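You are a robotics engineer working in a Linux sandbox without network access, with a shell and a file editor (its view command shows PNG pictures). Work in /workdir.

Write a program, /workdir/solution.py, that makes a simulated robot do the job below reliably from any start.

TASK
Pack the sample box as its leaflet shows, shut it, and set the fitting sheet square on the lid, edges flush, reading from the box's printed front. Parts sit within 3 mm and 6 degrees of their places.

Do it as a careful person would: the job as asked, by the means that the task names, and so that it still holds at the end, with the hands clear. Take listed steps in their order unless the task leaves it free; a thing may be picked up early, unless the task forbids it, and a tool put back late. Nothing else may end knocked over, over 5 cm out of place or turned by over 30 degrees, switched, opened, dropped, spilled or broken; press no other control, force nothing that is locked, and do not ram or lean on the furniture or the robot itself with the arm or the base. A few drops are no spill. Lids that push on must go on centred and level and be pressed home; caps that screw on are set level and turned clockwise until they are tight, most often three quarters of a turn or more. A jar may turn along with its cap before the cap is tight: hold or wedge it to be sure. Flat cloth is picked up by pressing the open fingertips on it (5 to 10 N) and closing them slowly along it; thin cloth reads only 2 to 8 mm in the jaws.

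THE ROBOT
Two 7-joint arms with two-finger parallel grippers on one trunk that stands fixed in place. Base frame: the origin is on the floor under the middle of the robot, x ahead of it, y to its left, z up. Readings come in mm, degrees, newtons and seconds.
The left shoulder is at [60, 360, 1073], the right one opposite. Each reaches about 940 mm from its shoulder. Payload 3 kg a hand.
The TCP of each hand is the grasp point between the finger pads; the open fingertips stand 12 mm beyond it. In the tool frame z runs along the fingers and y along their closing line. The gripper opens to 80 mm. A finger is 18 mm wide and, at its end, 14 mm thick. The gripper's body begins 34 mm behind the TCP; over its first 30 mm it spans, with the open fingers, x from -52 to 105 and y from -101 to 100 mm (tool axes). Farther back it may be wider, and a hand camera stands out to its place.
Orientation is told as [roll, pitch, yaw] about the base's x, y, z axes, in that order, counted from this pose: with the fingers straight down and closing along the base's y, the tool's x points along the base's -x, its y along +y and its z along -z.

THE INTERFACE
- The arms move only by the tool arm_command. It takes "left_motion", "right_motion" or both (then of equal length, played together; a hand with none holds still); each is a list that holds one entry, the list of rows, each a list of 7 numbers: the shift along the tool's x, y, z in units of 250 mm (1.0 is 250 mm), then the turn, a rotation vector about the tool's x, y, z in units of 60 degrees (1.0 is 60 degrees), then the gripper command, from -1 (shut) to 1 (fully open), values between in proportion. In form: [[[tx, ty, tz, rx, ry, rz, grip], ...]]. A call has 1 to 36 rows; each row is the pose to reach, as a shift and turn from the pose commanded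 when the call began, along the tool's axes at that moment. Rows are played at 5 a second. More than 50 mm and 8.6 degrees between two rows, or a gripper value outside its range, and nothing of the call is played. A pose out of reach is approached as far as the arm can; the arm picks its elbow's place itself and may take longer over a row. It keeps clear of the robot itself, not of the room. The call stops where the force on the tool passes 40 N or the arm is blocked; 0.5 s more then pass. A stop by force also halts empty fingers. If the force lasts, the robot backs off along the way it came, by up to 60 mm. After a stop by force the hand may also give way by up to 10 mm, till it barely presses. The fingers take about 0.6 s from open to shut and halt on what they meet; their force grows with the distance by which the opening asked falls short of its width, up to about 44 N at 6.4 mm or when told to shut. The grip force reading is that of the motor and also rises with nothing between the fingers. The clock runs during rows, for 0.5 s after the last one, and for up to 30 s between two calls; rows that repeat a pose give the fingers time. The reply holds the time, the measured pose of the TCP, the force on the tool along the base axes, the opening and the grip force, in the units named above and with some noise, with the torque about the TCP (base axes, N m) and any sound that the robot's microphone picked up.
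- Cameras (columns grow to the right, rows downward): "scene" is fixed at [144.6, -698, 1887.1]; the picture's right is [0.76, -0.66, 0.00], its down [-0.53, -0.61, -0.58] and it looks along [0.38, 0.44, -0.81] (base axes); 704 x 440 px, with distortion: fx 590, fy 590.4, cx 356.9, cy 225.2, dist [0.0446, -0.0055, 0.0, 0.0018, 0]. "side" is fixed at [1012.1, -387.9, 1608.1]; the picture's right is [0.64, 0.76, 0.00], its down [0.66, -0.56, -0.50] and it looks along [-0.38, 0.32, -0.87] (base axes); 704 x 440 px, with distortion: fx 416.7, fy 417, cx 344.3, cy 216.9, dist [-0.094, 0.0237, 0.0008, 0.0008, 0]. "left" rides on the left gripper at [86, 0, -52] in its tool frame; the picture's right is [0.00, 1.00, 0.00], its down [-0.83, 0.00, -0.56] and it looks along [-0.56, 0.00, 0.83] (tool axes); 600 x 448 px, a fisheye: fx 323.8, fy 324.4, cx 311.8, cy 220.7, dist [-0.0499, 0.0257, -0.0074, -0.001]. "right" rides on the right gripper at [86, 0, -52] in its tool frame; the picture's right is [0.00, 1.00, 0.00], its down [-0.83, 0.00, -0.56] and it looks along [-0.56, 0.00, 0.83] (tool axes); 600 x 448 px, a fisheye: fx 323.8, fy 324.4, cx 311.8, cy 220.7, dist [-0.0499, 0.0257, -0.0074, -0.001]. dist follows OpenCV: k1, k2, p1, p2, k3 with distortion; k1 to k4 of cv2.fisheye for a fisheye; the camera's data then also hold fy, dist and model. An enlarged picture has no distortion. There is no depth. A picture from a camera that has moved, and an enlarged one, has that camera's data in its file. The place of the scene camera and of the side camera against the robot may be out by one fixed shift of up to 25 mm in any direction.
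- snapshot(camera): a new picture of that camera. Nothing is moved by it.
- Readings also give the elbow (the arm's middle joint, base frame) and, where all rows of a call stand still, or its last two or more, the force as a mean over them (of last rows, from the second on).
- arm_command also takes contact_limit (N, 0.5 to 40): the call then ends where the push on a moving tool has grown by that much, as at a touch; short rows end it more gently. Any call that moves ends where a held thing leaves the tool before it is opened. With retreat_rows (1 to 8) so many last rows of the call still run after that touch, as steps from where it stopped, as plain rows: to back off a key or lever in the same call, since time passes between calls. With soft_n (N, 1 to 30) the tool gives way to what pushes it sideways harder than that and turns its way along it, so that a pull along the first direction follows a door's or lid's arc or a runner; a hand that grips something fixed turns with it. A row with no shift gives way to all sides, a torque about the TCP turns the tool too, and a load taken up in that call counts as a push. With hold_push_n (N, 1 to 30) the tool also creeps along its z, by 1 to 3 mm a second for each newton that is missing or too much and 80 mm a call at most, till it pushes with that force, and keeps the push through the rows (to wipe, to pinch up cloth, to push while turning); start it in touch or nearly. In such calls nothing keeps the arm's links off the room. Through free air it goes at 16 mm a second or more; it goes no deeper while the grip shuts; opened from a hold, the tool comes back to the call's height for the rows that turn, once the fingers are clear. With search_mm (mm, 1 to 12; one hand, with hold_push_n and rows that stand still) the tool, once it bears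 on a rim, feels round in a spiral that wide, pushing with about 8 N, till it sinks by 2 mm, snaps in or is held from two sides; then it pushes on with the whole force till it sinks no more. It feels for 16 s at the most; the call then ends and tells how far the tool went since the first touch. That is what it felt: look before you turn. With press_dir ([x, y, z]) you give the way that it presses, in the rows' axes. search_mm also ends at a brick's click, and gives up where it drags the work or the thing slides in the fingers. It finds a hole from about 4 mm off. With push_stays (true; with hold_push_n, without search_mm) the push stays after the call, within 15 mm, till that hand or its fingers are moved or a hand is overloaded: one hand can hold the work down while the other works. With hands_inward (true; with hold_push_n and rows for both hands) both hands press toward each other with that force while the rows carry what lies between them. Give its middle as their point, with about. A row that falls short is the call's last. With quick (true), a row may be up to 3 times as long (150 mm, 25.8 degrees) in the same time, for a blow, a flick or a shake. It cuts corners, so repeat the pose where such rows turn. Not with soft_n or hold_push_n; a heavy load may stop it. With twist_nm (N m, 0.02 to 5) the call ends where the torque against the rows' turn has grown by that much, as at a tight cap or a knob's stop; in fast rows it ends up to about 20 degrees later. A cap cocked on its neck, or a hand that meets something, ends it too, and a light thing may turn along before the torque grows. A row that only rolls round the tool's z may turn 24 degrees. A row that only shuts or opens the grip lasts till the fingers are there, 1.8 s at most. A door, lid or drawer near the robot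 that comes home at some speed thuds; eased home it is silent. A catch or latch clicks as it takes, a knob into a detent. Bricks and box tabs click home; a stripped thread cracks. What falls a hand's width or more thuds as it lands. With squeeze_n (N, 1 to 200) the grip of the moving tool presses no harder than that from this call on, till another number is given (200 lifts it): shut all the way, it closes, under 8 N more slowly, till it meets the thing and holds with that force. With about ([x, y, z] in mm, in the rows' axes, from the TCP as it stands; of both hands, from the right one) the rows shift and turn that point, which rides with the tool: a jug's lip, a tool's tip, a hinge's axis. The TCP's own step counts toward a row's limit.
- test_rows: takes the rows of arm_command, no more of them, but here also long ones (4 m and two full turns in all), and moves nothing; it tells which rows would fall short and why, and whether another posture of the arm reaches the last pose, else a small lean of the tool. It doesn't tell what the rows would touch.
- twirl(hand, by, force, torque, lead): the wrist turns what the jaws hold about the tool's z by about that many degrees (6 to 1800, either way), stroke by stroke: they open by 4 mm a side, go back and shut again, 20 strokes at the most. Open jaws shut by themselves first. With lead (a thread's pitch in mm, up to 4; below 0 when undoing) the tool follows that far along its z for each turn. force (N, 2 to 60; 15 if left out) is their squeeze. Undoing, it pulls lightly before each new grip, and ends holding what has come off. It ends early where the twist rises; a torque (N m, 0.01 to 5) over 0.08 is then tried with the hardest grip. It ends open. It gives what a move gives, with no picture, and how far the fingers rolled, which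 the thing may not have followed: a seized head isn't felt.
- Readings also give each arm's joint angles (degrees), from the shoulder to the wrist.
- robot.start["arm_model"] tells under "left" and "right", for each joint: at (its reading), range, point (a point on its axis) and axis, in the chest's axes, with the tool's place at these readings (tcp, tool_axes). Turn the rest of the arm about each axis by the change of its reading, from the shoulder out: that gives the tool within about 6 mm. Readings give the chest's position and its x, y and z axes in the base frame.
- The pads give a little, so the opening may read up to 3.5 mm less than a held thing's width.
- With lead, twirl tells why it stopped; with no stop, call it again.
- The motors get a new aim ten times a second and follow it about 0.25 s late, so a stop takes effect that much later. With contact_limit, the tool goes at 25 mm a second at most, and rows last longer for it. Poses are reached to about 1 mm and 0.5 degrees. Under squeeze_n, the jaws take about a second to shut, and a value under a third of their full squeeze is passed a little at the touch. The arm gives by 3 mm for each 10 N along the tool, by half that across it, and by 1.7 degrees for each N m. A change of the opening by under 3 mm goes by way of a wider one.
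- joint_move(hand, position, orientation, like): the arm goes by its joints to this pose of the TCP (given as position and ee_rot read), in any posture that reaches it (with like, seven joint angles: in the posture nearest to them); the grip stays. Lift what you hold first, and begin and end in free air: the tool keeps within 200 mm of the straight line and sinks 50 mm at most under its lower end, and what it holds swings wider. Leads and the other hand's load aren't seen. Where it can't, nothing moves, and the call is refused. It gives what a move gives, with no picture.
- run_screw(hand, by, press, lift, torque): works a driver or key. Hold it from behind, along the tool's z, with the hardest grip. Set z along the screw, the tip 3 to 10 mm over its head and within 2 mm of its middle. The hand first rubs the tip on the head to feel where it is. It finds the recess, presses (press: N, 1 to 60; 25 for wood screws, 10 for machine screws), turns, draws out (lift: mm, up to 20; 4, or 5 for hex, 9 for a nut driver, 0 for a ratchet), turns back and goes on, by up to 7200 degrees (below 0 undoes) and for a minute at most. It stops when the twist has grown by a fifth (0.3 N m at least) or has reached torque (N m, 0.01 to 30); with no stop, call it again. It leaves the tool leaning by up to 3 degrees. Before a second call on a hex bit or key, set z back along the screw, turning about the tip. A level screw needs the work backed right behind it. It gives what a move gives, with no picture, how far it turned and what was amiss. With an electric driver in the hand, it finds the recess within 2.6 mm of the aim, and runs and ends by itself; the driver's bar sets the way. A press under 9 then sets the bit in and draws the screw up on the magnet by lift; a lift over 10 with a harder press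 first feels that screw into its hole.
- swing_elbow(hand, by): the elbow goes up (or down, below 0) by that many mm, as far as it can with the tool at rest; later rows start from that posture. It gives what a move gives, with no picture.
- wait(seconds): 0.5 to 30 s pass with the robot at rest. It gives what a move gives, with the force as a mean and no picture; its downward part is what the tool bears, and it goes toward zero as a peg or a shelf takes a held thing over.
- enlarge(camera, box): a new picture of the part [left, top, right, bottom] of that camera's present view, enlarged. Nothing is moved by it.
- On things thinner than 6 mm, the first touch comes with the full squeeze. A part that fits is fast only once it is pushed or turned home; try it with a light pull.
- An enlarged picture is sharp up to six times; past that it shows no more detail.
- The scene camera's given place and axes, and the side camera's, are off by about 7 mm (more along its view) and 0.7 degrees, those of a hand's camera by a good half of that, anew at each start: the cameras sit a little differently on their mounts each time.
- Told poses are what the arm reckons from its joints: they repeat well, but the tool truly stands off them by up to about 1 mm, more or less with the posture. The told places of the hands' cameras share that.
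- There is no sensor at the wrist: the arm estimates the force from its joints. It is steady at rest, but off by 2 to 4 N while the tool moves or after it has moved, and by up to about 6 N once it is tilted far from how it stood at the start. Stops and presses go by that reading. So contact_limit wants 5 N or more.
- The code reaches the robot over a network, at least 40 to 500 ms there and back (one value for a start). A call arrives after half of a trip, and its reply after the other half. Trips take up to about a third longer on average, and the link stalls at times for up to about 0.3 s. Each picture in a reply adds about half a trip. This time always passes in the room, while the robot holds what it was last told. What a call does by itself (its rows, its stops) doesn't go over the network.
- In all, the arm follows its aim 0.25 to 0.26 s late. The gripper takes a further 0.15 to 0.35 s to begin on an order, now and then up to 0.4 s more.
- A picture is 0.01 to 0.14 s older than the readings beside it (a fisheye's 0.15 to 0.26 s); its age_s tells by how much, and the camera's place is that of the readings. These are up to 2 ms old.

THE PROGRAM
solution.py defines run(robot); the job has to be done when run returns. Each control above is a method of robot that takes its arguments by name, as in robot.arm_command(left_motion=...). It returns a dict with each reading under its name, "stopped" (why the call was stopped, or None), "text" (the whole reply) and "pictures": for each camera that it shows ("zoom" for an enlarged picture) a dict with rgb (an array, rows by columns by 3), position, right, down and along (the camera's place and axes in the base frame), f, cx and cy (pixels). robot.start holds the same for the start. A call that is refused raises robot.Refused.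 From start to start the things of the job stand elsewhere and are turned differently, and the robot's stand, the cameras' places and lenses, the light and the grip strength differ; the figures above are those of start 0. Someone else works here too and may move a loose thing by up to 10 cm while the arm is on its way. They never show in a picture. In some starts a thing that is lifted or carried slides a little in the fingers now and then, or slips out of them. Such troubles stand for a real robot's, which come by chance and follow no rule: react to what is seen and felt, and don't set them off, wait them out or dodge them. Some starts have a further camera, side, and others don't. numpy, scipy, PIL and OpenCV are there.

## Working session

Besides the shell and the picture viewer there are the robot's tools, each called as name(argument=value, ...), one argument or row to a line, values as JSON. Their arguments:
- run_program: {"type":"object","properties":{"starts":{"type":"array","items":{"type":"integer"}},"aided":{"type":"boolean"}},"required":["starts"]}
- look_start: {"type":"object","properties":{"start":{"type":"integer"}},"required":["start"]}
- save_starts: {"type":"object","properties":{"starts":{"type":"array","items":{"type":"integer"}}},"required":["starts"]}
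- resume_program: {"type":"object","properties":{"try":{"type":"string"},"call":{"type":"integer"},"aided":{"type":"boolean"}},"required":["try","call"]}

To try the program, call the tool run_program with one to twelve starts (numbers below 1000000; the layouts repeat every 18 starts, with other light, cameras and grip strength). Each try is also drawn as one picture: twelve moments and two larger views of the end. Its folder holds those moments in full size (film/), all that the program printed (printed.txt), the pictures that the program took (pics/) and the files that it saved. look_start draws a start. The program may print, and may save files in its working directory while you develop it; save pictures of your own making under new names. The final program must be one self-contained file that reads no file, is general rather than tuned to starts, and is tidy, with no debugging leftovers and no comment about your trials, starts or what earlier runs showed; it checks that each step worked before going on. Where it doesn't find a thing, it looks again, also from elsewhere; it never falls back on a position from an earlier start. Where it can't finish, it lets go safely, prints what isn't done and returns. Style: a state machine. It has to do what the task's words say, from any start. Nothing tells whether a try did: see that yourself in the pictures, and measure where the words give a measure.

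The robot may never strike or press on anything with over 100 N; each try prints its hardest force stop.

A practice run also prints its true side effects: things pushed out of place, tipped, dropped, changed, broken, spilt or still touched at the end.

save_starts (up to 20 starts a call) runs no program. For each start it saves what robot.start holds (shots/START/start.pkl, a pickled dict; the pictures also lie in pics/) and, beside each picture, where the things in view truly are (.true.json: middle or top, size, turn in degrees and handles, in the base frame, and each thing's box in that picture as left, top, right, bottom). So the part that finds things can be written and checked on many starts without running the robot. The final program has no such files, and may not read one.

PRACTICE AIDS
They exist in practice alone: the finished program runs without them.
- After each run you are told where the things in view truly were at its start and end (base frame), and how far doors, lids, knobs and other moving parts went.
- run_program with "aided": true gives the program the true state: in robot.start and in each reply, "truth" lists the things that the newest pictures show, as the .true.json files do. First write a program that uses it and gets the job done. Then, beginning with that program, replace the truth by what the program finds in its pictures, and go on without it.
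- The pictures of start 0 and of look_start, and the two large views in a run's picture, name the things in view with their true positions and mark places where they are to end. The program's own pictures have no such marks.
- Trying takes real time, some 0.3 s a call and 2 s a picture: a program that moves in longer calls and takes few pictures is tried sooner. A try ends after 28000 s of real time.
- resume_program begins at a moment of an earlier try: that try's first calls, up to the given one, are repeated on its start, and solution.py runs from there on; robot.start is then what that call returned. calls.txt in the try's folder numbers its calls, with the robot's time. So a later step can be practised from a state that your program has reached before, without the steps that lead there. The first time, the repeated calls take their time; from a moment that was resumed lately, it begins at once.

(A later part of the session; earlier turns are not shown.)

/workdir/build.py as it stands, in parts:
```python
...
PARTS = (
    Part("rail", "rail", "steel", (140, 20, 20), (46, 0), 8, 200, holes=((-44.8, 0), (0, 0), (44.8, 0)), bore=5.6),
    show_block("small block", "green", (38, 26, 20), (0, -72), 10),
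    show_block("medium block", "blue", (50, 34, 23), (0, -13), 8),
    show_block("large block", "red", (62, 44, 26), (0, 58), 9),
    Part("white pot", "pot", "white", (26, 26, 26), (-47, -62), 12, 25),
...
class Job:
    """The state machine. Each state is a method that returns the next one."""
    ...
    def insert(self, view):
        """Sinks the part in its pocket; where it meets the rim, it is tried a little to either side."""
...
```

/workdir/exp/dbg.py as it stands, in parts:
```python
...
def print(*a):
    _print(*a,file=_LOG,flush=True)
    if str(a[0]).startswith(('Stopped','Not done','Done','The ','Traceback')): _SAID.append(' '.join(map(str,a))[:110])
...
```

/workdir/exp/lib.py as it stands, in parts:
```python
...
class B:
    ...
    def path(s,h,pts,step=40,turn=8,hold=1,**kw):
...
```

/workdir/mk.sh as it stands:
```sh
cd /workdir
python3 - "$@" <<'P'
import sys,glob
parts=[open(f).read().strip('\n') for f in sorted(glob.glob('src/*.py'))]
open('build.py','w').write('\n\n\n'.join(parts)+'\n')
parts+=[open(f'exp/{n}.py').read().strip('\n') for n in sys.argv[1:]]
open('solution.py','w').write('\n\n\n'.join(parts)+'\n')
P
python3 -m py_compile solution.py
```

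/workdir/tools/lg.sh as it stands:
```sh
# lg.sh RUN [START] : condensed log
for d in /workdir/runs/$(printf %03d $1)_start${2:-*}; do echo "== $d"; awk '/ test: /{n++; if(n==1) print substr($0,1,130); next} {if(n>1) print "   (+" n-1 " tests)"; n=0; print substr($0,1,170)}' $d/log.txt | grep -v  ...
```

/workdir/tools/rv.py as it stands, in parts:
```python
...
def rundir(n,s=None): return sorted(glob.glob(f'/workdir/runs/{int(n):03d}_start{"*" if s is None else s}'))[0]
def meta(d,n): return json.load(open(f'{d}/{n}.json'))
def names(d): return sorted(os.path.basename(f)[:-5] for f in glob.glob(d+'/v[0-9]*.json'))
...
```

run_program(
  starts=[10,46,32,29],
  aided=true,
)

```text
start 10: the program ran to its end; ended at 240 s after 127 calls; force stops 0; side effects: none; picture: runs/041_start10/film.png
truly, at the start (base frame, mm): white sample box middle [596.0, -53.0, 759.0], turned -79.0 degrees; sample rail middle [791.0, -312.0, 740.0], turned -91.0 degrees; large show block middle [691.0, -271.0, 743.0], turned -142.0 degrees; medium show block middle [866.0, -290.0, 741.0], turned -96.0 degrees; small show block middle [597.0, -349.0, 740.0], turned 125.0 degrees; yellow grease pot middle [477.0, -316.0, 744.0], turned -56.0 degrees; white cap pot middle [744.0, -357.0, 743.0], turned -140.0 degrees; orange seal pack middle [585.0, -265.0, 742.0], turned -101.0 degrees; fitting sheet middle [615.0, 190.0, 765.0], turned -17.0 degrees; blue camera head middle [572.0, -438.0, 779.0], turned -90.0 degrees; sample box lid middle [739.0, -25.0, 827.0], turned to 150.0 degrees (shut 0.0, open 150.0); sheet rest middle [615.0, 190.0, 747.0], turned -101.0 degrees; green magnet head middle [634.0, -438.0, 781.0], turned -90.0 degrees; red probe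 head middle [696.0, -438.0, 775.0], turned -90.0 degrees; tool block middle [665.0, -438.0, 763.0], turned -90.0 degrees; dock post middle [645.0, -528.0, 775.0], turned -94.0 degrees
truly, at the end (base frame, mm): white sample box middle [613.0, -126.0, 759.0], turned -79.0 degrees; sample rail middle [791.0, -312.0, 740.0], turned -91.0 degrees; large show block middle [691.0, -271.0, 743.0], turned -142.0 degrees; medium show block middle [866.0, -290.0, 741.0], turned -96.0 degrees; small show block middle [597.0, -349.0, 740.0], turned 125.0 degrees; yellow grease pot middle [477.0, -316.0, 744.0], turned -56.0 degrees; white cap pot middle [744.0, -357.0, 743.0], turned -140.0 degrees; orange seal pack middle [587.0, -269.0, 742.0], turned -99.0 degrees; fitting sheet middle [613.0, -126.0, 791.0], turned -79.0 degrees; blue camera head middle [572.0, -438.0, 779.0], turned -90.0 degrees; green magnet head middle [634.0, -438.0, 781.0], turned -90.0 degrees; red probe head middle [696.0, -438.0, 775.0], turned -90.0 degrees; dock post middle [645.0, -528.0, 775.0], turned -94.0 degrees; tool block middle [665.0, -438.0, 763.0], turned -90.0 degrees
truly, parts that move: sample box lid turns from 0 (shut) to 150 (open) degrees: 150 at the start, -0 to 150 on the way, -0 at the end
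Not done: pack the rail, pack the small block, pack the medium block, pack the large block, pack the white pot

start 46: the program ran to its end; ended at 230 s after 117 calls; force stops 0; side effects: none; picture: runs/041_start46/film.png
truly, at the start (base frame, mm): white sample box middle [596.0, -53.0, 759.0], turned -79.0 degrees; sample rail middle [791.0, -312.0, 740.0], turned -91.0 degrees; large show block middle [691.0, -271.0, 743.0], turned -142.0 degrees; medium show block middle [866.0, -290.0, 741.0], turned -96.0 degrees; small show block middle [597.0, -349.0, 740.0], turned 125.0 degrees; yellow grease pot middle [477.0, -316.0, 744.0], turned -56.0 degrees; white cap pot middle [744.0, -357.0, 743.0], turned -140.0 degrees; orange seal pack middle [585.0, -265.0, 742.0], turned -101.0 degrees; fitting sheet middle [615.0, 190.0, 765.0], turned -17.0 degrees; blue camera head middle [572.0, -438.0, 779.0], turned -90.0 degrees; sheet rest middle [615.0, 190.0, 747.0], turned -101.0 degrees; green magnet head middle [634.0, -438.0, 781.0], turned -90.0 degrees; sample box lid middle [739.0, -25.0, 827.0], turned to 150.0 degrees (shut 0.0, open 150.0); tool block middle [665.0, -438.0, 763.0], turned -90.0 degrees; red probe head middle [696.0, -438.0, 775.0], turned -90.0 degrees; dock post middle [645.0, -528.0, 775.0], turned -94.0 degrees
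truly, at the end (base frame, mm): white sample box middle [602.0, -75.0, 759.0], turned -78.0 degrees; sample rail middle [791.0, -312.0, 740.0], turned -91.0 degrees; large show block middle [691.0, -271.0, 743.0], turned -142.0 degrees; medium show block middle [866.0, -290.0, 741.0], turned -96.0 degrees; small show block middle [597.0, -349.0, 740.0], turned 125.0 degrees; yellow grease pot middle [477.0, -316.0, 744.0], turned -56.0 degrees; white cap pot middle [744.0, -357.0, 743.0], turned -140.0 degrees; orange seal pack middle [585.0, -265.0, 742.0], turned -101.0 degrees; fitting sheet middle [602.0, -75.0, 791.0], turned -78.0 degrees; blue camera head middle [572.0, -438.0, 779.0], turned -90.0 degrees; green magnet head middle [634.0, -438.0, 781.0], turned -90.0 degrees; red probe head middle [696.0, -438.0, 775.0], turned -90.0 degrees; dock post middle [645.0, -528.0, 775.0], turned -94.0 degrees; tool block middle [665.0, -438.0, 763.0], turned -90.0 degrees
truly, parts that move: sample box lid turns from 0 (shut) to 150 (open) degrees: 150 at the start, -0 to 150 on the way, -0 at the end
Not done: pack the rail, pack the small block, pack the medium block, pack the large block, pack the white pot

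start 32: the program ran to its end; ended at 185 s after 92 calls; force stops 0; side effects: none; picture: runs/041_start32/film.png
truly, at the start (base frame, mm): white sample box middle [584.0, -34.0, 759.0], turned -88.0 degrees; sample rail middle [782.0, -248.0, 740.0], turned -90.0 degrees; large show block middle [812.0, -92.0, 743.0], turned -71.0 degrees; medium show block middle [564.0, -302.0, 741.0], turned 44.0 degrees; small show block middle [731.0, -247.0, 740.0], turned -43.0 degrees; yellow grease pot middle [723.0, -158.0, 744.0], turned -150.0 degrees; white cap pot middle [522.0, -233.0, 743.0], turned 65.0 degrees; orange seal pack middle [649.0, -242.0, 742.0], turned 27.0 degrees; fitting sheet middle [610.0, 192.0, 765.0], turned -14.0 degrees; green magnet head middle [634.0, -438.0, 781.0], turned -90.0 degrees; blue camera head middle [572.0, -438.0, 779.0], turned -90.0 degrees; red probe head middle [696.0, -438.0, 775.0], turned -90.0 degrees; sheet rest middle [610.0, 192.0, 747.0], turned -98.0 degrees; tool block middle [665.0, -438.0, 763.0], turned -90.0 degrees; yellow nozzle head middle [758.0, -438.0, 776.0], turned -90.0 degrees; dock post middle [645.0, -528.0, 775.0], turned -94.0 degrees
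truly, at the end (base frame, mm): white sample box middle [583.0, -41.0, 759.0], turned -89.0 degrees; sample rail middle [782.0, -248.0, 740.0], turned -90.0 degrees; large show block middle [812.0, -92.0, 743.0], turned -71.0 degrees; medium show block middle [564.0, -302.0, 741.0], turned 44.0 degrees; small show block middle [731.0, -247.0, 740.0], turned -43.0 degrees; yellow grease pot middle [723.0, -158.0, 744.0], turned -150.0 degrees; white cap pot middle [522.0, -233.0, 743.0], turned 65.0 degrees; orange seal pack middle [649.0, -242.0, 742.0], turned 27.0 degrees; fitting sheet middle [582.0, -40.0, 791.0], turned -89.0 degrees; blue camera head middle [572.0, -438.0, 779.0], turned -90.0 degrees; green magnet head middle [634.0, -438.0, 781.0], turned -90.0 degrees; red probe head middle [696.0, -438.0, 775.0], turned -90.0 degrees; dock post middle [645.0, -528.0, 775.0], turned -94.0 degrees; tool block middle [665.0, -438.0, 763.0], turned -90.0 degrees
truly, parts that move: sample box lid turns from 0 (shut) to 150 (open) degrees: 150 at the start, -0 to 150 on the way, -0 at the end
Not done: pack the rail, pack the small block, pack the medium block, pack the large block, pack the white pot

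start 29: the program ran to its end; ended at 248 s after 122 calls; force stops 0; side effects: none; picture: runs/041_start29/film.png
truly, at the start (base frame, mm): white sample box middle [680.0, -100.0, 759.0], turned -90.0 degrees; sample rail middle [887.0, -326.0, 740.0], turned 106.0 degrees; large show block middle [844.0, -188.0, 743.0], turned 173.0 degrees; medium show block middle [589.0, -347.0, 741.0], turned 142.0 degrees; small show block middle [637.0, -421.0, 740.0], turned -40.0 degrees; yellow grease pot middle [747.0, -336.0, 744.0], turned -125.0 degrees; white cap pot middle [602.0, -282.0, 743.0], turned -22.0 degrees; orange seal pack middle [697.0, -260.0, 742.0], turned -13.0 degrees; fitting sheet middle [750.0, 128.0, 765.0], turned -17.0 degrees; blue camera head middle [672.0, -488.0, 779.0], turned -90.0 degrees; green magnet head middle [734.0, -488.0, 781.0], turned -90.0 degrees; tool block middle [765.0, -488.0, 763.0], turned -90.0 degrees; red probe head middle [796.0, -488.0, 775.0], turned -90.0 degrees; dock post middle [745.0, -578.0, 775.0], turned -94.0 degrees; yellow nozzle head middle [858.0, -488.0, 776.0], turned -90.0 degrees; dock post middle [845.0, -578.0, 775.0], turned -85.0 degrees
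truly, at the end (base frame, mm): white sample box middle [676.0, -109.0, 759.0], turned -91.0 degrees; sample rail middle [887.0, -326.0, 740.0], turned 106.0 degrees; large show block middle [844.0, -188.0, 743.0], turned 173.0 degrees; medium show block middle [589.0, -347.0, 741.0], turned 142.0 degrees; small show block middle [637.0, -421.0, 740.0], turned -40.0 degrees; yellow grease pot middle [747.0, -336.0, 744.0], turned -125.0 degrees; white cap pot middle [602.0, -282.0, 743.0], turned -22.0 degrees; orange seal pack middle [697.0, -260.0, 742.0], turned -13.0 degrees; fitting sheet middle [677.0, -109.0, 791.0], turned -91.0 degrees; blue camera head middle [672.0, -488.0, 779.0], turned -90.0 degrees; green magnet head middle [734.0, -488.0, 781.0], turned -90.0 degrees
truly, parts that move: sample box lid turns from 0 (shut) to 150 (open) degrees: 150 at the start, -0 to 150 on the way, -0 at the end
Not done: pack the rail, pack the small block, pack the medium block, pack the large block, pack the white pot
```

```bash
cd /workdir; cat > tools/boxmove.py <<'E'
import sys; sys.path.insert(0,'/workdir/tools')
from rv import *
for s in sys.argv[2:]:
    d=rundir(sys.argv[1],s); last=None; out=[]
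    for n in names(d):
        m=meta(d,n); b=[t for t in m['truth'] or [] if t['name']=='white sample box']
        if b:
            k=(*map(int,b[0]['centre'][:2]),int(b[0]['yaw']))
            if k!=last: out.append(f'{n}{k}')
            last=k
    print(s,*out)
E
python3 tools/boxmove.py 41 10 46 29; for s in 10 46; do sed -n '/lay_sheet/,$p' runs/041_start$s/log.txt | grep -v "no box\|STOP in row . \|short left \[[0-9]\.[0-9 ]* 0\.\|Not done" | cut -c1-120; done
```

```text
10 v003(596, -53, -79) v034(594, -59, -80) v042(612, -113, -81) v095(612, -117, -80) v105(612, -122, -79) v115(613, -126, -79)
46 v003(596, -53, -79) v034(595, -58, -80) v095(600, -68, -78) v105(602, -75, -78)
29 v003(680, -100, -90) v034(676, -106, -91) v040(677, -107, -91) v090(676, -108, -91) v100(676, -109, -91)
#65 t=119 lay_sheet 
  #66 J [  44.   -1.  -19.  152. -143.   46.   65.] [532. 195. 949.] yaw -95 lean 71 elbow [ 130.  329. 1391.]
  #67 J [  46.   38.   -9.   65.    6.   78. -135.] [ 620. -124. 1060.] yaw -173 lean 0 elbow [ 248.  181. 1271.]
  #68 J [ -41.   81.   75.  125.  -13.   -5. -172.] [602. -30. 948.] yaw -174 lean 74 elbow [ 350.  506. 1103.]
  #70 J [ -42.   91.   70.  122.  -19.   -4. -177.] [602. -15. 869.] yaw -174 lean 74 elbow [ 346.  514. 1038.]
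  #71 J [ -42.   94.   68.  121.  -21.   -4. -178.] [603. -14. 848.] yaw -173 lean 74 elbow [ 344.  512. 1022.]
  #72 J [ -42.   93.   68.  121.  -20.   -4. -178.] [602. -16. 851.] yaw -173 lean 74 elbow [ 346.  511. 1029.]
  #73 J [ -40.   88.   68.  121.  -18.   -5. -174.] [603. -18. 852.] yaw -172 lean 71 elbow [ 353.  503. 1053.]
  #74 J [ -35.   79.   65.  121.  -15.   -5. -169.] [604. -23. 852.] yaw -171 lean 65 elbow [ 362.  482. 1098.]
  #75 J [ -27.   65.   59.  120.   -9.   -5. -161.] [606. -30. 848.] yaw -170 lean 54 elbow [ 364.  433. 1166.]
  #76 J [ -32.   65.   61.  122.   -6.   -3. -167.] [610.   6. 848.] yaw -170 lean 54 elbow [ 355.  462. 1169.]
   posture left [41.5, 41.3, -8.6, 70.5, 23.6, 83.4, 47.8]
#78 t=156 locate_sheet 
   v082 sheet [ 8.01 -2.9   0.13] [  0.     0.   165.52]
#82 t=159 square_sheet 
   v084 sheet [ 7.77 -2.86  0.41] [  0.     0.   -14.62]
#92 t=185 square_sheet 
   v095 sheet [-2.47 -1.76 -0.15] [ 0.    0.   -3.03]
#102 t=201 square_sheet 
   v105 sheet [-3.92 -0.01 -0.16] [ 0.    0.   -0.57]
#112 t=218 square_sheet 
   v115 sheet [-3.56  0.35 -0.28] [ 0.    0.   -0.22]
#122 t=232 square_sheet 
   v125 sheet [-0.46  0.02  0.16] [ 0.    0.   -0.08]
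calls 127 time 240.1 cpu 17
#65 t=123 lay_sheet 
  #66 J [  44.   -1.  -19.  152. -142.   46.   65.] [533. 193. 950.] yaw -94 lean 71 elbow [ 130.  329. 1391.]
  #67 J [  48.   27.  -12.   83.    6.   71. -138.] [ 603.  -70. 1060.] yaw -173 lean 0 elbow [ 217.  211. 1318.]
  #68 J [ -51.   81.   75.  133.  -20.   -4. -169.] [585.  23. 947.] yaw -173 lean 74 elbow [ 321.  555. 1099.]
  #70 J [ -52.   90.   68.  130.  -25.   -2. -174.] [584.  39. 868.] yaw -173 lean 74 elbow [ 315.  561. 1041.]
  #71 J [ -52.   92.   67.  129.  -24.   -3. -178.] [584.  39. 849.] yaw -173 lean 74 elbow [ 315.  559. 1028.]
  #72 J [ -51.   92.   67.  129.  -24.   -3. -178.] [586.  38. 851.] yaw -173 lean 74 elbow [ 316.  558. 1029.]
  #73 J [ -49.   87.   66.  129.  -22.   -4. -174.] [586.  35. 852.] yaw -172 lean 71 elbow [ 325.  550. 1055.]
  #74 J [ -45.   78.   65.  129.  -18.   -6. -169.] [586.  31. 852.] yaw -171 lean 64 elbow [ 338.  529. 1104.]
  #75 J [ -37.   65.   61.  128.  -13.   -5. -161.] [589.  23. 849.] yaw -170 lean 54 elbow [ 346.  483. 1171.]
  #76 J [ -43.   66.   62.  130.  -16.   -2. -163.] [593.  60. 848.] yaw -170 lean 54 elbow [ 332.  513. 1169.]
   posture left [40.8, 31.2, -9.4, 86.9, 22.6, 77.6, 43.9]
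#78 t=160 locate_sheet 
   v082 sheet [6.98 1.11 0.04] [  0.     0.   164.29]
#82 t=164 square_sheet 
   v084 sheet [6.25 0.76 0.53] [  0.     0.   -15.65]
#92 t=190 square_sheet 
   v095 sheet [-3.79 -4.02 -0.16] [ 0.    0.   -0.75]
#102 t=207 square_sheet 
   v105 sheet [-5.97 -1.92 -0.19] [0.   0.   0.03]
#112 t=222 square_sheet 
   v115 sheet [-0.52 -0.21  0.02] [0.   0.   0.02]
calls 117 time 229.6 cpu 16
```

```bash
cd /workdir; sed -n '/shut_lid/,/scoop_sheet/p' runs/041_start10/log.txt | cut -c1-170; sed -n '34,43p' runs/041_start10/calls.txt | cut -c1-150
```

```text
#22 t=36 shut_lid 
  #30 heard click
   v034 lid None -0.0
   v036 lid 0.0 -0.0
#36 t=79 press_lid 
  #38 STOP in row 8 (left hand): the force on the tool changed by as much as w
  #38 short left [6.47 0.16] joints [34.7, 39.0, 7.1, 104.4, -7.3, 37.0, 55.4] F [0.1, 1.5, 2.6] w 0.0
   v042 lid None -0.0
   v044 lid 0.1 -0.0
#44 t=90 locate_sheet 
   v048 sheet [-298.55   51.06  -25.45] [  -0.     -0.   -116.07]
#48 t=94 scoop_sheet 
34 76.5 s snapshot
35 78.6 s arm_command
36 78.7 s snapshot
37 80.7 s arm_command
38 83.0 s arm_command
39 84.3 s arm_command
40 85.9 s arm_command
41 87.8 s arm_command
42 87.8 s snapshot
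43 90.4 s arm_command
```

```bash
cd /workdir; sh mk.sh dbg sheet back; cat > exp/rail.py <<'E'
WHICH=['rail']; SEED=3
_chk=Job.check_pocket
def _end(j):
    r=_chk(j); return None if PARTS[0] in j.scene.packed else r
Job.check_pocket=_end
E
```

```text
(no output)
```

run_program(
  starts=[37],
  aided=true,
)

```text
start 37: the program ran to its end; ended at 172 s after 78 calls; force stops 0; side effects: none; picture: runs/042_start37/film.png
truly, at the start (base frame, mm): white sample box middle [685.0, 89.0, 759.0], turned -100.0 degrees; sample rail middle [829.0, -166.0, 740.0], turned 175.0 degrees; large show block middle [767.0, -83.0, 743.0], turned 97.0 degrees; medium show block middle [537.0, -218.0, 741.0], turned -39.0 degrees; small show block middle [673.0, -137.0, 740.0], turned 61.0 degrees; yellow grease pot middle [536.0, -56.0, 744.0], turned 30.0 degrees; white cap pot middle [842.0, -217.0, 743.0], turned 149.0 degrees; orange seal pack middle [620.0, -107.0, 742.0], turned -91.0 degrees; fitting sheet middle [708.0, 332.0, 765.0], turned 11.0 degrees; blue camera head middle [622.0, -288.0, 779.0], turned -90.0 degrees; sheet rest middle [708.0, 332.0, 747.0], turned -73.0 degrees; green magnet head middle [684.0, -288.0, 781.0], turned -90.0 degrees; tool block middle [715.0, -288.0, 763.0], turned -90.0 degrees; red probe head middle [746.0, -288.0, 775.0], turned -90.0 degrees; dock post middle [695.0, -378.0, 775.0], turned -94.0 degrees; sample box lid middle [828.0, 63.0, 827.0], turned to 150.0 degrees (shut 0.0, open 150.0)
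truly, at the end (base frame, mm): white sample box middle [679.0, 82.0, 759.0], turned -102.0 degrees; sample rail middle [829.0, -166.0, 740.0], turned 175.0 degrees; large show block middle [767.0, -83.0, 743.0], turned 97.0 degrees; medium show block middle [537.0, -218.0, 741.0], turned -39.0 degrees; small show block middle [673.0, -137.0, 740.0], turned 61.0 degrees; yellow grease pot middle [536.0, -56.0, 744.0], turned 30.0 degrees; white cap pot middle [842.0, -217.0, 743.0], turned 149.0 degrees; orange seal pack middle [620.0, -107.0, 742.0], turned -91.0 degrees; fitting sheet middle [712.0, 335.0, 765.0], turned 12.0 degrees; blue camera head middle [622.0, -288.0, 779.0], turned -90.0 degrees; green magnet head middle [684.0, -288.0, 781.0], turned -90.0 degrees; dock post middle [695.0, -378.0, 775.0], turned -94.0 degrees; dock beam middle [610.0, -598.0, 747.0], turned -90.0 degrees
truly, parts that move: sample box lid turns from 0 (shut) to 150 (open) degrees: 150 at the start, -0 to 150 on the way, -0 at the end
Stopped: could not lay the sheet on the lid | Not done: pack the rail, pack the small block, pack the medium block, pack the large block, pack the white pot
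```

```bash
cd /workdir; sed -n '/lay_sheet/,$p' runs/042_start37/log.txt | grep -v "no box\|Not done" | cut -c1-120; sh mk.sh dbg drop rail
```

```text
#61 t=118 lay_sheet 
  #62 J [  29.    9.  -20.  138. -140.   40.   68.] [632. 310. 950.] yaw -75 lean 70 elbow [ 185.  322. 1372.]
  #63 J [  13.   21.    6.   91.   -2.   67. -133.] [ 692.  149. 1061.] yaw -153 lean 0 elbow [ 244.  308. 1338.]
  #64 J [ -47.   58.   61.  103.   32.   53. -208.] [688. 162. 947.] yaw 173 lean 73 elbow [ 310.  520. 1209.]
#65 t=135 lay_sheet 
Stopped: could not lay the sheet on the lid
  #66 J [ -48.   58.   62.  103.   31.   52. -207.] [688. 162. 950.] yaw 173 lean 73 elbow [ 309.  524. 1206.]
  #67 J [-10.  21.  23.  94.  -9.  67. -98.] [ 705.  244. 1060.] yaw -114 lean 0 elbow [ 246.  359. 1341.]
  #68 J [   7.   10.    4.  140. -142.   47.   69.] [629. 309. 942.] yaw -75 lean 73 elbow [ 194.  338. 1370.]
  #69 J [   8.   26.    5.  139. -146.   61.   77.] [615. 307. 833.] yaw -75 lean 73 elbow [ 267.  323. 1323.]
  #70 J [   8.   29.    5.  138. -146.   63.   79.] [614. 307. 814.] yaw -74 lean 73 elbow [ 281.  320. 1310.]
  #71 J [   8.   29.    5.  138. -147.   62.   78.] [615. 307. 815.] yaw -75 lean 73 elbow [ 280.  321. 1311.]
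  #72 J [   7.   27.    5.  137. -146.   57.   77.] [617. 308. 820.] yaw -74 lean 70 elbow [ 275.  326. 1317.]
  #73 J [   6.   26.    5.  134. -145.   48.   74.] [623. 309. 820.] yaw -74 lean 64 elbow [ 271.  332. 1321.]
  #74 J [   3.   26.    4.  129. -140.   33.   68.] [630. 312. 818.] yaw -73 lean 54 elbow [ 274.  342. 1320.]
  #75 J [   4.   23.    5.  135. -140.   36.   70.] [595. 304. 818.] yaw -73 lean 54 elbow [ 257.  339. 1332.]
   posture left [16.9, 37.8, 5.4, 74.7, 3.9, 88.4, 19.3]
calls 78 time 171.9 cpu 17
```

run_program(
  starts=[36,39,41,44,49],
  aided=true,
)

```text
start 36: the program ran to its end; ended at 1016 s after 311 calls; force stops 0; side effects: none; picture: runs/043_start36/film.png
truly, at the start (base frame, mm): white sample box middle [624.0, -48.0, 759.0], turned -92.0 degrees; sample rail middle [833.0, -325.0, 740.0], turned 9.0 degrees; large show block middle [724.0, -248.0, 743.0], turned -82.0 degrees; medium show block middle [773.0, -163.0, 741.0], turned -173.0 degrees; small show block middle [485.0, -372.0, 740.0], turned 119.0 degrees; yellow grease pot middle [659.0, -205.0, 744.0], turned -100.0 degrees; white cap pot middle [721.0, -343.0, 743.0], turned -163.0 degrees; orange seal pack middle [568.0, -279.0, 742.0], turned -103.0 degrees; fitting sheet middle [582.0, 154.0, 765.0], turned 1.0 degrees; blue camera head middle [572.0, -438.0, 779.0], turned -90.0 degrees; sheet rest middle [582.0, 154.0, 747.0], turned -83.0 degrees; green magnet head middle [634.0, -438.0, 781.0], turned -90.0 degrees; tool block middle [665.0, -438.0, 763.0], turned -90.0 degrees; sample box lid middle [770.0, -53.0, 827.0], turned to 150.0 degrees (shut 0.0, open 150.0); red probe head middle [696.0, -438.0, 775.0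], turned -90.0 degrees; dock post middle [645.0, -528.0, 775.0], turned -94.0 degrees
truly, at the end (base frame, mm): white sample box middle [627.0, -47.0, 759.0], turned -92.0 degrees; sample rail middle [671.0, -49.0, 764.0], turned -92.0 degrees; large show block middle [724.0, -248.0, 743.0], turned -82.0 degrees; medium show block middle [773.0, -163.0, 741.0], turned -173.0 degrees; small show block middle [485.0, -372.0, 740.0], turned 119.0 degrees; yellow grease pot middle [659.0, -205.0, 744.0], turned -100.0 degrees; white cap pot middle [601.0, -250.0, 743.0], turned 25.0 degrees; orange seal pack middle [568.0, -279.0, 742.0], turned -103.0 degrees; fitting sheet middle [582.0, 154.0, 765.0], turned 1.0 degrees; blue camera head middle [572.0, -438.0, 779.0], turned -90.0 degrees; green magnet head middle [634.0, -438.0, 781.0], turned -90.0 degrees; red probe head middle [696.0, -438.0, 775.0], turned -90.0 degrees; dock post middle [645.0, -528.0, 775.0], turned -94.0 degrees; tool block middle [665.0, -438.0, 763.0], turned -90.0 degrees
truly, parts that move: sample box lid turns from 0 (shut) to 150 (open) degrees: 150 at the start, 150 to 150 on the way, 150 at the end
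The rail slipped out of the fingers. | Not done: pack the small block, pack the medium block, pack the large block, pack the white pot, pack the oran

start 39: the program ran to its end; ended at 1031 s after 305 calls; force stops 0; side effects: none; picture: runs/043_start39/film.png
truly, at the start (base frame, mm): white sample box middle [579.0, -33.0, 759.0], turned -92.0 degrees; sample rail middle [772.0, -231.0, 740.0], turned -19.0 degrees; large show block middle [655.0, -207.0, 743.0], turned -68.0 degrees; medium show block middle [628.0, -340.0, 741.0], turned 100.0 degrees; small show block middle [767.0, 10.0, 740.0], turned 89.0 degrees; yellow grease pot middle [482.0, -233.0, 744.0], turned -100.0 degrees; white cap pot middle [507.0, -377.0, 743.0], turned 55.0 degrees; orange seal pack middle [557.0, -210.0, 742.0], turned -161.0 degrees; fitting sheet middle [750.0, 175.0, 765.0], turned -3.0 degrees; blue camera head middle [572.0, -438.0, 779.0], turned -90.0 degrees; green magnet head middle [634.0, -438.0, 781.0], turned -90.0 degrees; sample box lid middle [725.0, -38.0, 827.0], turned to 150.0 degrees (shut 0.0, open 150.0); sheet rest middle [750.0, 175.0, 747.0], turned -87.0 degrees; red probe head middle [696.0, -438.0, 775.0], turned -90.0 degrees; tool block middle [665.0, -438.0, 763.0], turned -90.0 degrees; dock post middle [645.0, -528.0, 775.0], turned -94.0 degrees
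truly, at the end (base frame, mm): white sample box middle [537.0, -50.0, 800.0], turned -89.0 degrees; sample rail middle [739.0, -215.0, 756.0], turned 117.0 degrees; large show block middle [653.0, -208.0, 743.0], turned -65.0 degrees; medium show block middle [628.0, -340.0, 741.0], turned 100.0 degrees; small show block middle [767.0, 10.0, 740.0], turned 89.0 degrees; yellow grease pot middle [482.0, -233.0, 744.0], turned -100.0 degrees; white cap pot middle [507.0, -377.0, 743.0], turned 55.0 degrees; orange seal pack middle [557.0, -210.0, 742.0], turned -161.0 degrees; fitting sheet middle [750.0, 175.0, 765.0], turned -3.0 degrees; blue camera head middle [572.0, -438.0, 779.0], turned -90.0 degrees; green magnet head middle [634.0, -438.0, 781.0], turned -90.0 degrees; red probe head middle [696.0, -438.0, 775.0], turned -90.0 degrees; dock post middle [645.0, -528.0, 775.0], turned -94.0 degrees; tool block middle [665.0, -438.0, 763.0], turned -90.0 degrees
truly, parts that move: sample box lid turns from 0 (shut) to 150 (open) degrees: 150 at the start, 78.5 to 150 on the way, 150 at the end
The rail slipped out of the fingers. | Stopped: could not find the rail where a hand can take it | Not done: pack the rail, pack the small block, pack the medium block, pack the large block, pack the white pot

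start 41: the program ran to its end; ended at 367 s after 156 calls; force stops 0; side effects: none; picture: runs/043_start41/film.png
truly, at the start (base frame, mm): white sample box middle [594.0, -115.0, 759.0], turned -87.0 degrees; sample rail middle [746.0, -264.0, 740.0], turned -101.0 degrees; large show block middle [523.0, -403.0, 743.0], turned 91.0 degrees; medium show block middle [656.0, -305.0, 741.0], turned -19.0 degrees; small show block middle [835.0, -162.0, 740.0], turned -90.0 degrees; yellow grease pot middle [839.0, -401.0, 744.0], turned 160.0 degrees; white cap pot middle [513.0, -329.0, 743.0], turned 43.0 degrees; orange seal pack middle [586.0, -296.0, 742.0], turned -74.0 degrees; fitting sheet middle [617.0, 108.0, 765.0], turned -5.0 degrees; blue camera head middle [572.0, -488.0, 779.0], turned -90.0 degrees; green magnet head middle [634.0, -488.0, 781.0], turned -90.0 degrees; red probe head middle [696.0, -488.0, 775.0], turned -90.0 degrees; tool block middle [665.0, -488.0, 763.0], turned -90.0 degrees; sheet rest middle [617.0, 108.0, 747.0], turned -89.0 degrees; dock post middle [645.0, -578.0, 775.0], turned -94.0 degrees; yellow nozzle head middle [758.0, -488.0, 776.0], turned -90.0 degrees
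truly, at the end (base frame, mm): white sample box middle [595.0, -120.0, 759.0], turned -90.0 degrees; sample rail middle [642.0, -121.0, 764.0], turned -90.0 degrees; large show block middle [523.0, -403.0, 743.0], turned 91.0 degrees; medium show block middle [656.0, -305.0, 741.0], turned -19.0 degrees; small show block middle [739.0, -333.0, 740.0], turned -60.0 degrees; yellow grease pot middle [839.0, -401.0, 744.0], turned 160.0 degrees; white cap pot middle [513.0, -329.0, 743.0], turned 43.0 degrees; orange seal pack middle [586.0, -296.0, 742.0], turned -74.0 degrees; fitting sheet middle [617.0, 108.0, 765.0], turned -5.0 degrees; blue camera head middle [572.0, -488.0, 779.0], turned -90.0 degrees; green magnet head middle [634.0, -488.0, 781.0], turned -90.0 degrees; red probe head middle [696.0, -488.0, 775.0], turned -90.0 degrees; tool block middle [665.0, -488.0, 763.0], turned -90.0 degrees; green block pack middle [585.0, 586.0, 748.0], turned -4.0 degrees; dock post middle [645.0, -578.0, 775.0], turned -94.0 degrees
truly, parts that move: sample box lid turns from 0 (shut) to 150 (open) degrees: 150 at the start, 20.5 to 150 on the way, 150 at the end
The rail slipped out of the fingers. | Not done: pack the small block, pack the medium block, pack the large block, pack the white pot, pack the oran

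start 44: the program ran to its end; ended at 204 s after 78 calls; force stops 0; side effects: none; picture: runs/043_start44/film.png
truly, at the start (base frame, mm): white sample box middle [621.0, -32.0, 759.0], turned -83.0 degrees; sample rail middle [794.0, -274.0, 740.0], turned 100.0 degrees; large show block middle [716.0, -212.0, 743.0], turned -67.0 degrees; medium show block middle [510.0, -344.0, 741.0], turned 4.0 degrees; small show block middle [621.0, -208.0, 740.0], turned 87.0 degrees; yellow grease pot middle [496.0, -194.0, 744.0], turned -152.0 degrees; white cap pot middle [637.0, -328.0, 743.0], turned 80.0 degrees; orange seal pack middle [569.0, -259.0, 742.0], turned 96.0 degrees; fitting sheet middle [659.0, 192.0, 765.0], turned 5.0 degrees; blue camera head middle [572.0, -438.0, 779.0], turned -90.0 degrees; green magnet head middle [634.0, -438.0, 781.0], turned -90.0 degrees; sheet rest middle [659.0, 192.0, 747.0], turned -79.0 degrees; red probe head middle [696.0, -438.0, 775.0], turned -90.0 degrees; tool block middle [665.0, -438.0, 763.0], turned -90.0 degrees; dock post middle [645.0, -528.0, 775.0], turned -94.0 degrees; yellow nozzle head middle [758.0, -438.0, 776.0], turned -90.0 degrees
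truly, at the end (base frame, mm): white sample box middle [625.0, -32.0, 759.0], turned -82.0 degrees; sample rail middle [670.0, -27.0, 764.0], turned 98.0 degrees; large show block middle [714.0, -209.0, 743.0], turned -64.0 degrees; medium show block middle [510.0, -344.0, 741.0], turned 4.0 degrees; small show block middle [621.0, -208.0, 740.0], turned 87.0 degrees; yellow grease pot middle [496.0, -194.0, 744.0], turned -152.0 degrees; white cap pot middle [637.0, -328.0, 743.0], turned 80.0 degrees; orange seal pack middle [569.0, -259.0, 742.0], turned 96.0 degrees; fitting sheet middle [659.0, 192.0, 765.0], turned 5.0 degrees; blue camera head middle [572.0, -438.0, 779.0], turned -90.0 degrees; green magnet head middle [634.0, -438.0, 781.0], turned -90.0 degrees; red probe head middle [696.0, -438.0, 775.0], turned -90.0 degrees; dock post middle [645.0, -528.0, 775.0], turned -94.0 degrees; tool block middle [665.0, -438.0, 763.0], turned -90.0 degrees
truly, parts that move: sample box lid turns from 0 (shut) to 150 (open) degrees: 150 at the start, 150 to 150 on the way, 150 at the end
The rail slipped out of the fingers. | Not done: pack the small block, pack the medium block, pack the large block, pack the white pot, pack the oran

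start 49: the program ran to its end; ended at 513 s after 213 calls; force stops 0; side effects: none; picture: runs/043_start49/film.png
truly, at the start (base frame, mm): white sample box middle [607.0, 49.0, 759.0], turned -90.0 degrees; sample rail middle [881.0, -265.0, 740.0], turned 42.0 degrees; large show block middle [484.0, -164.0, 743.0], turned 172.0 degrees; medium show block middle [588.0, -228.0, 741.0], turned 165.0 degrees; small show block middle [608.0, -138.0, 740.0], turned -72.0 degrees; yellow grease pot middle [755.0, -25.0, 744.0], turned -23.0 degrees; white cap pot middle [775.0, -192.0, 743.0], turned -119.0 degrees; orange seal pack middle [488.0, -4.0, 742.0], turned -60.0 degrees; fitting sheet middle [705.0, 288.0, 765.0], turned 10.0 degrees; blue camera head middle [572.0, -338.0, 779.0], turned -90.0 degrees; green magnet head middle [634.0, -338.0, 781.0], turned -90.0 degrees; red probe head middle [696.0, -338.0, 775.0], turned -90.0 degrees; dock post middle [645.0, -428.0, 775.0], turned -94.0 degrees; tool block middle [665.0, -338.0, 763.0], turned -90.0 degrees; yellow nozzle head middle [758.0, -338.0, 776.0], turned -90.0 degrees; dock post middle [745.0, -428.0, 775.0], turned -85.0 degrees
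truly, at the end (base frame, mm): white sample box middle [608.0, 49.0, 759.0], turned -90.0 degrees; sample rail middle [651.0, 49.0, 764.0], turned -90.0 degrees; large show block middle [484.0, -164.0, 743.0], turned 172.0 degrees; medium show block middle [588.0, -228.0, 741.0], turned 165.0 degrees; small show block middle [608.0, -138.0, 740.0], turned -72.0 degrees; yellow grease pot middle [755.0, -25.0, 744.0], turned -23.0 degrees; white cap pot middle [691.0, -69.0, 743.0], turned -66.0 degrees; orange seal pack middle [488.0, -4.0, 742.0], turned -60.0 degrees; fitting sheet middle [705.0, 288.0, 765.0], turned 10.0 degrees; blue camera head middle [572.0, -338.0, 779.0], turned -90.0 degrees; green magnet head middle [634.0, -338.0, 781.0], turned -90.0 degrees; dock post middle [645.0, -428.0, 775.0], turned -94.0 degrees; red probe head middle [696.0, -338.0, 775.0], turned -90.0 degrees; tool block middle [665.0, -338.0, 763.0], turned -90.0 degrees
truly, parts that move: sample box lid turns from 0 (shut) to 150 (open) degrees: 150 at the start, 150 to 150 on the way, 150 at the end
The rail slipped out of the fingers. | Stopped: could not find the rail where a hand can take it | Not done: pack the rail, pack the small block, pack the medium block, pack the large block, pack the white pot
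```

```bash
cd /workdir; sh tools/lg.sh 43 39 | cut -c1-420 | head -70
```

```text
== /workdir/runs/043_start39

 | v022 sheet [-213.44 165.2 -25.14] [ 0 0 88.72] ~#22 pick rail r ~#27 close_on -19 [-0 8 -0]
#39 dropped  | doubt rail [ 756 -190 740] truth ([760, -192, 740], 40, 90) | settle rail [ 761 -192 740] z [ 0.64 -0.77 0 ] turns 2 truth ([760, -192, 740], 40, 90) ~#53 pick rail r ~#56 close_on 68 [ -0 -24 -0]
#63 set_aside rail r | parking [-105 105 70.04] [-7.19 89.79 7.19] ((97), ([-0., 66., 0])) | #66 short right [196.14 7.99] joints [48, 44.3, 14.2, 65.6, -43.8, 119.9, -37.4] F [1.5, 0, -1] w 20
#68 set_aside rail r | parking [ -90 -135 70.04] [-7.44 89.78 7.44] ((95), ([ 0.09, 65.62, 0 ])) | doubt rail [ 485 -166 800] truth ([485, -168, 800], -172, 90) | settle rail [ 486 -168 800] z [0.99 0.13 0 ] turns 1 truth ([485, -168, 800], -172, 90) ~#88 pick rail r | doubt rail [ 486 -168 800] truth ([485, -168, 800], -172, 90) | settle rail [ 486 -168 800] z [0.99 0.14 0 ] turns 1 truth ([485, -168, 800], -172, 90
#187 search rail r | doubt large block [ 653 -208 743] truth ([653, -208, 743], -65, 0) | settle rail MISSING truth ([699, -211, 759], 137, 18) | settle large block [ 654 -208 743] z [0 0 1] turns 0 truth ([653, -208, 743], -65, 0)
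#204 search rail r | doubt large block [ 653 -208 743] truth ([653, -208, 743], -65, 0) | settle rail MISSING truth ([699, -211, 759], 137, 18) | settle large block [ 654 -208 743] z [0 0 1] turns 0 truth ([653, -208, 743], -65, 0)
#221 search rail r | doubt large block [ 654 -208 743] truth ([653, -208, 743], -65, 0) | settle rail MISSING truth ([699, -211, 759], 137, 18) | settle large block [ 654 -208 743] z [0 0 1] turns 0 truth ([653, -208, 743], -65, 0)
#238 search rail r | doubt large block [ 653 -208 743] truth ([653, -208, 743], -65, 0) | settle rail [ 693 -221 740] z [ 0 0 -1] turns 2 truth ([699, -211, 759], 137, 18) | settle large block [ 654 -208 743] z [0 0 1] turns 0 truth ([653, -208, 743], -65, 0) ~#255 pick rail r ~#258 close_on 118 [-0 -0 -0]
#267 set_aside rail r | parking [ 165 -180 10.33] [ 91.27 155.14 0 ] ((117), ([-0., -0., 0])) | doubt rail [ 739 -217 740] truth ([739, -215, 756], 117, 13) | settle rail MISSING truth ([739, -215, 756], 117, 13)
#287 search rail r | settle rail MISSING truth ([739, -215, 756], 117, 13) ~#303 search rail r |Stopped: could not find the rail where a hand can take it |Not done: pack the rail, pack the small block, pack the medium block, pack the large block, pack the white pot, pack the orange pack, pack the yellow pot, shut the lid, s |calls 305 time 1030.5 cpu 510
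```

```bash
cd /workdir; sh tools/lg.sh 43 49 | cut -c1-420 | head -40; python3 tools/boxmove.py 43 39
```

```text
== /workdir/runs/043_start49

 | v022 sheet [-239.5 97 -25.29] [ 0 0 99.87] ~#22 pick rail r ~#26 close_on 57 [ 0 -24 -0]
#38 dropped  | doubt rail [ 767 -215 740] truth ([767, -214, 740], -4, 79) | doubt white pot [ 775 -195 743] truth ([691, -69, 743], -66, 0) | settle rail [ 767 -215 740] z [-0.07 -1 -0 ] turns 2 truth ([767, -214, 740], -4, 79) | settle white pot [690 -70 743] z [0 0 1] turns 0 truth ([691, -69, 743], -66, 0) ~#57 pick rail r ~#60 close_on -4 [-5 0 0]
#68 set_aside rail r | parking [ 165 -255 10.04] [ -33.49 -107.54 107.54] ((-34), ([ 1.16, 0.78, -0 ])) | doubt rail [ 772 -207 740] truth ([772, -206, 740], -35, 79) | settle rail [ 773 -206 740] z [-0.57 -0.82 0 ] turns 2 truth ([772, -206, 740], -35, 79) ~#88 pick rail r ~#91 close_on 145 [ 0 18 0]
#99 set_aside rail r | parking [ -90 -285 70.04] [ 65.65 -71.54 65.65] ((175), ([ -0.11, -70.74, -0 ]))
#102 set_aside rail r | parking [ -90 -285 70.04] [ 67.84 -70.19 67.84] ((174), ([ 0.07, -71.47, 0 ])) | doubt rail [ 517 -237 800] truth ([517, -236, 800], 84, 90) | settle rail [ 517 -237 800] z [-0.08 -1 0 ] turns 1 truth ([517, -236, 800], 84, 90) ~#122 pick rail r | #123 test: right hand would fall short: row 5, 6 (row 5: joint 5, 6 at its end (1 is at the shoulder); short by 3 mm and 7 d | (+21 tests) ~#147 clo
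#155 set_aside rail r | parking [ 120 -255 10.49] [ 0 0 146.19] ((-33), ([ -0.02, -12.58, 0 ])) | doubt rail [ 727 -207 740] truth ([728, -207, 740], -34, 0) | settle rail [ 728 -207 740] z [0 0 1] turns 0 truth ([728, -207, 740], -34, 0) ~#175 pick rail r ~#178 close_on 146 [ 0 -0 -0] ~#186 pack rail r | v198 pocket False [ 0.25 2.6 -0.29] [-1.48 0.01 -0.16] | v201 pocket False [0.08 2.93 0.06] [ 0.53 -0.03 -0.07]
#201 search rail r
#204 search rail r
#206 search rail r
#208 search rail r
#210 search rail r ~#212 search rail r |Stopped: could not find the rail where a hand can take it |Not done: pack the rail, pack the small block, pack the medium block, pack the large block, pack the white pot, pack the orange pack, pack the yellow pot, shut the lid, s |calls 213 time 512.6 cpu 222
39 v003(579, -33, -92) v135(619, -35, -92) v141(661, -36, -92) v144(660, -41, -91) v154(606, -64, -86) v157(625, -66, -81) v160(627, -60, -82) v170(541, -51, -90) v266(516, -50, -89) v270(518, -50, -89) v277(537, -50, -89)
```

```bash
cd /workdir; sed -n '/^#88 /,/^#187 /p' runs/043_start39/log.txt | awk '/ test: /{n++; if(n==1) print substr($0,1,130); next} {if(n>1) print "   (+" n-1 " tests)"; n=0; print substr($0,1,190)}' | grep -v "no box\|elbow" | sed 's/np.float64//; s/array//g; s/\([0-9]\)\.[0-9]\{3,\}/\1/g; s/  */ /g'
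```

```text
#88 t=267 pick rail r
 doubt rail [ 486. -168. 800.] truth ([485.0, -168.0, 800.0], -172.0, 90)
#91 t=288 examine 
 settle rail [ 486. -168. 800.] z [0.99 0.14 0. ] turns 1 truth ([485.0, -168.0, 800.0], -172.0, 90)
#104 t=338 pick rail r
 doubt rail [ 486. -168. 800.] truth ([485.0, -168.0, 800.0], -172.0, 90)
#107 t=360 examine 
 settle rail [ 486. -168. 800.] z [0.99 0.13 0. ] turns 1 truth ([485.0, -168.0, 800.0], -172.0, 90)
#120 t=410 pick rail r
#123 t=431 close_on 8 [-0. 66. 0.] jaws 36.0 out [0. 0. 1.]
 grip 20.0
 v131 held w 20.0 d [0.06 0.37 0.01] [-0.06 0.27 0.05] 
#131 t=442 set_aside rail r
 parking [ 165. -150. 10.33] [ 0. 0. 99.44] ((98), ([ -0.08, -21.27, 0. ]))
 v135 held w 20.0 d [ 0.11 0.02 -0.08] [-0.03 0.02 -0. ] 
 doubt rail [ 740. -187. 740.] truth ([742.0, -186.0, 743.0], 98.0, 3)
#139 t=461 examine 
 doubt large block [ 655. -207. 743.] truth ([655.0, -207.0, 743.0], -68.0, 0)
 settle rail [ 740. -189. 740.] z [0. 0. 1.] turns 0 truth ([740.0, -186.0, 745.0], 99.0, 8)
#152 t=508 examine 
 #153 short right [11.58 2.92] joints [23.0, 25.5, -8.9, 118.1, 11.5, 36.1, -8.6] F [-1.4, 7.0, 21.2] w 79.6
 doubt rail [ 740. -189. 740.] truth ([733.0, -195.0, 752.0], 108.0, 11)
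 settle large block [ 655. -207. 743.] z [0. 0. 1.] turns 0 truth ([655.0, -207.0, 743.0], -68.0, 0)
#155 t=533 examine 
 #156 short right [10.6 3.03] joints [26.3, 29.8, -12.7, 106.7, 4.7, 43.8, -1.9] F [-1.6, -1.8, 1.2] w 79.6
 doubt orange pack [ 557. -210. 742.] truth ([557.0, -210.0, 742.0], -161.0, 0)
 doubt yellow pot [ 483. -233. 744.] truth ([482.0, -233.0, 744.0], -100.0, 0)
 settle rail [ 730. -202. 740.] z [0. 0. 1.] turns 0 truth ([730.0, -197.0, 748.0], 108.0, 14)
#168 t=584 examine 
 doubt rail [ 730. -202. 740.] truth ([699.0, -211.0, 759.0], 137.0, 18)
 settle orange pack [ 557. -209. 742.] z [0. 0. 1.] turns 0 truth ([557.0, -210.0, 742.0], -161.0, 0)
#171 t=608 examine 
 settle yellow pot [ 482. -233. 744.] z [0. 0. 1.] turns 0 truth ([482.0, -233.0, 744.0], -100.0, 0)
#174 t=614 examine 
 doubt large block [ 654. -208. 743.] truth ([653.0, -208.0, 743.0], -65.0, 0)
 settle rail MISSING truth ([699.0, -211.0, 759.0], 137.0, 18)
#184 t=648 examine 
 settle large block [ 654. -208. 743.] z [0. 0. 1.] turns 0 truth ([653.0, -208.0, 743.0], -65.0, 0)
#187 t=656 search rail r
```

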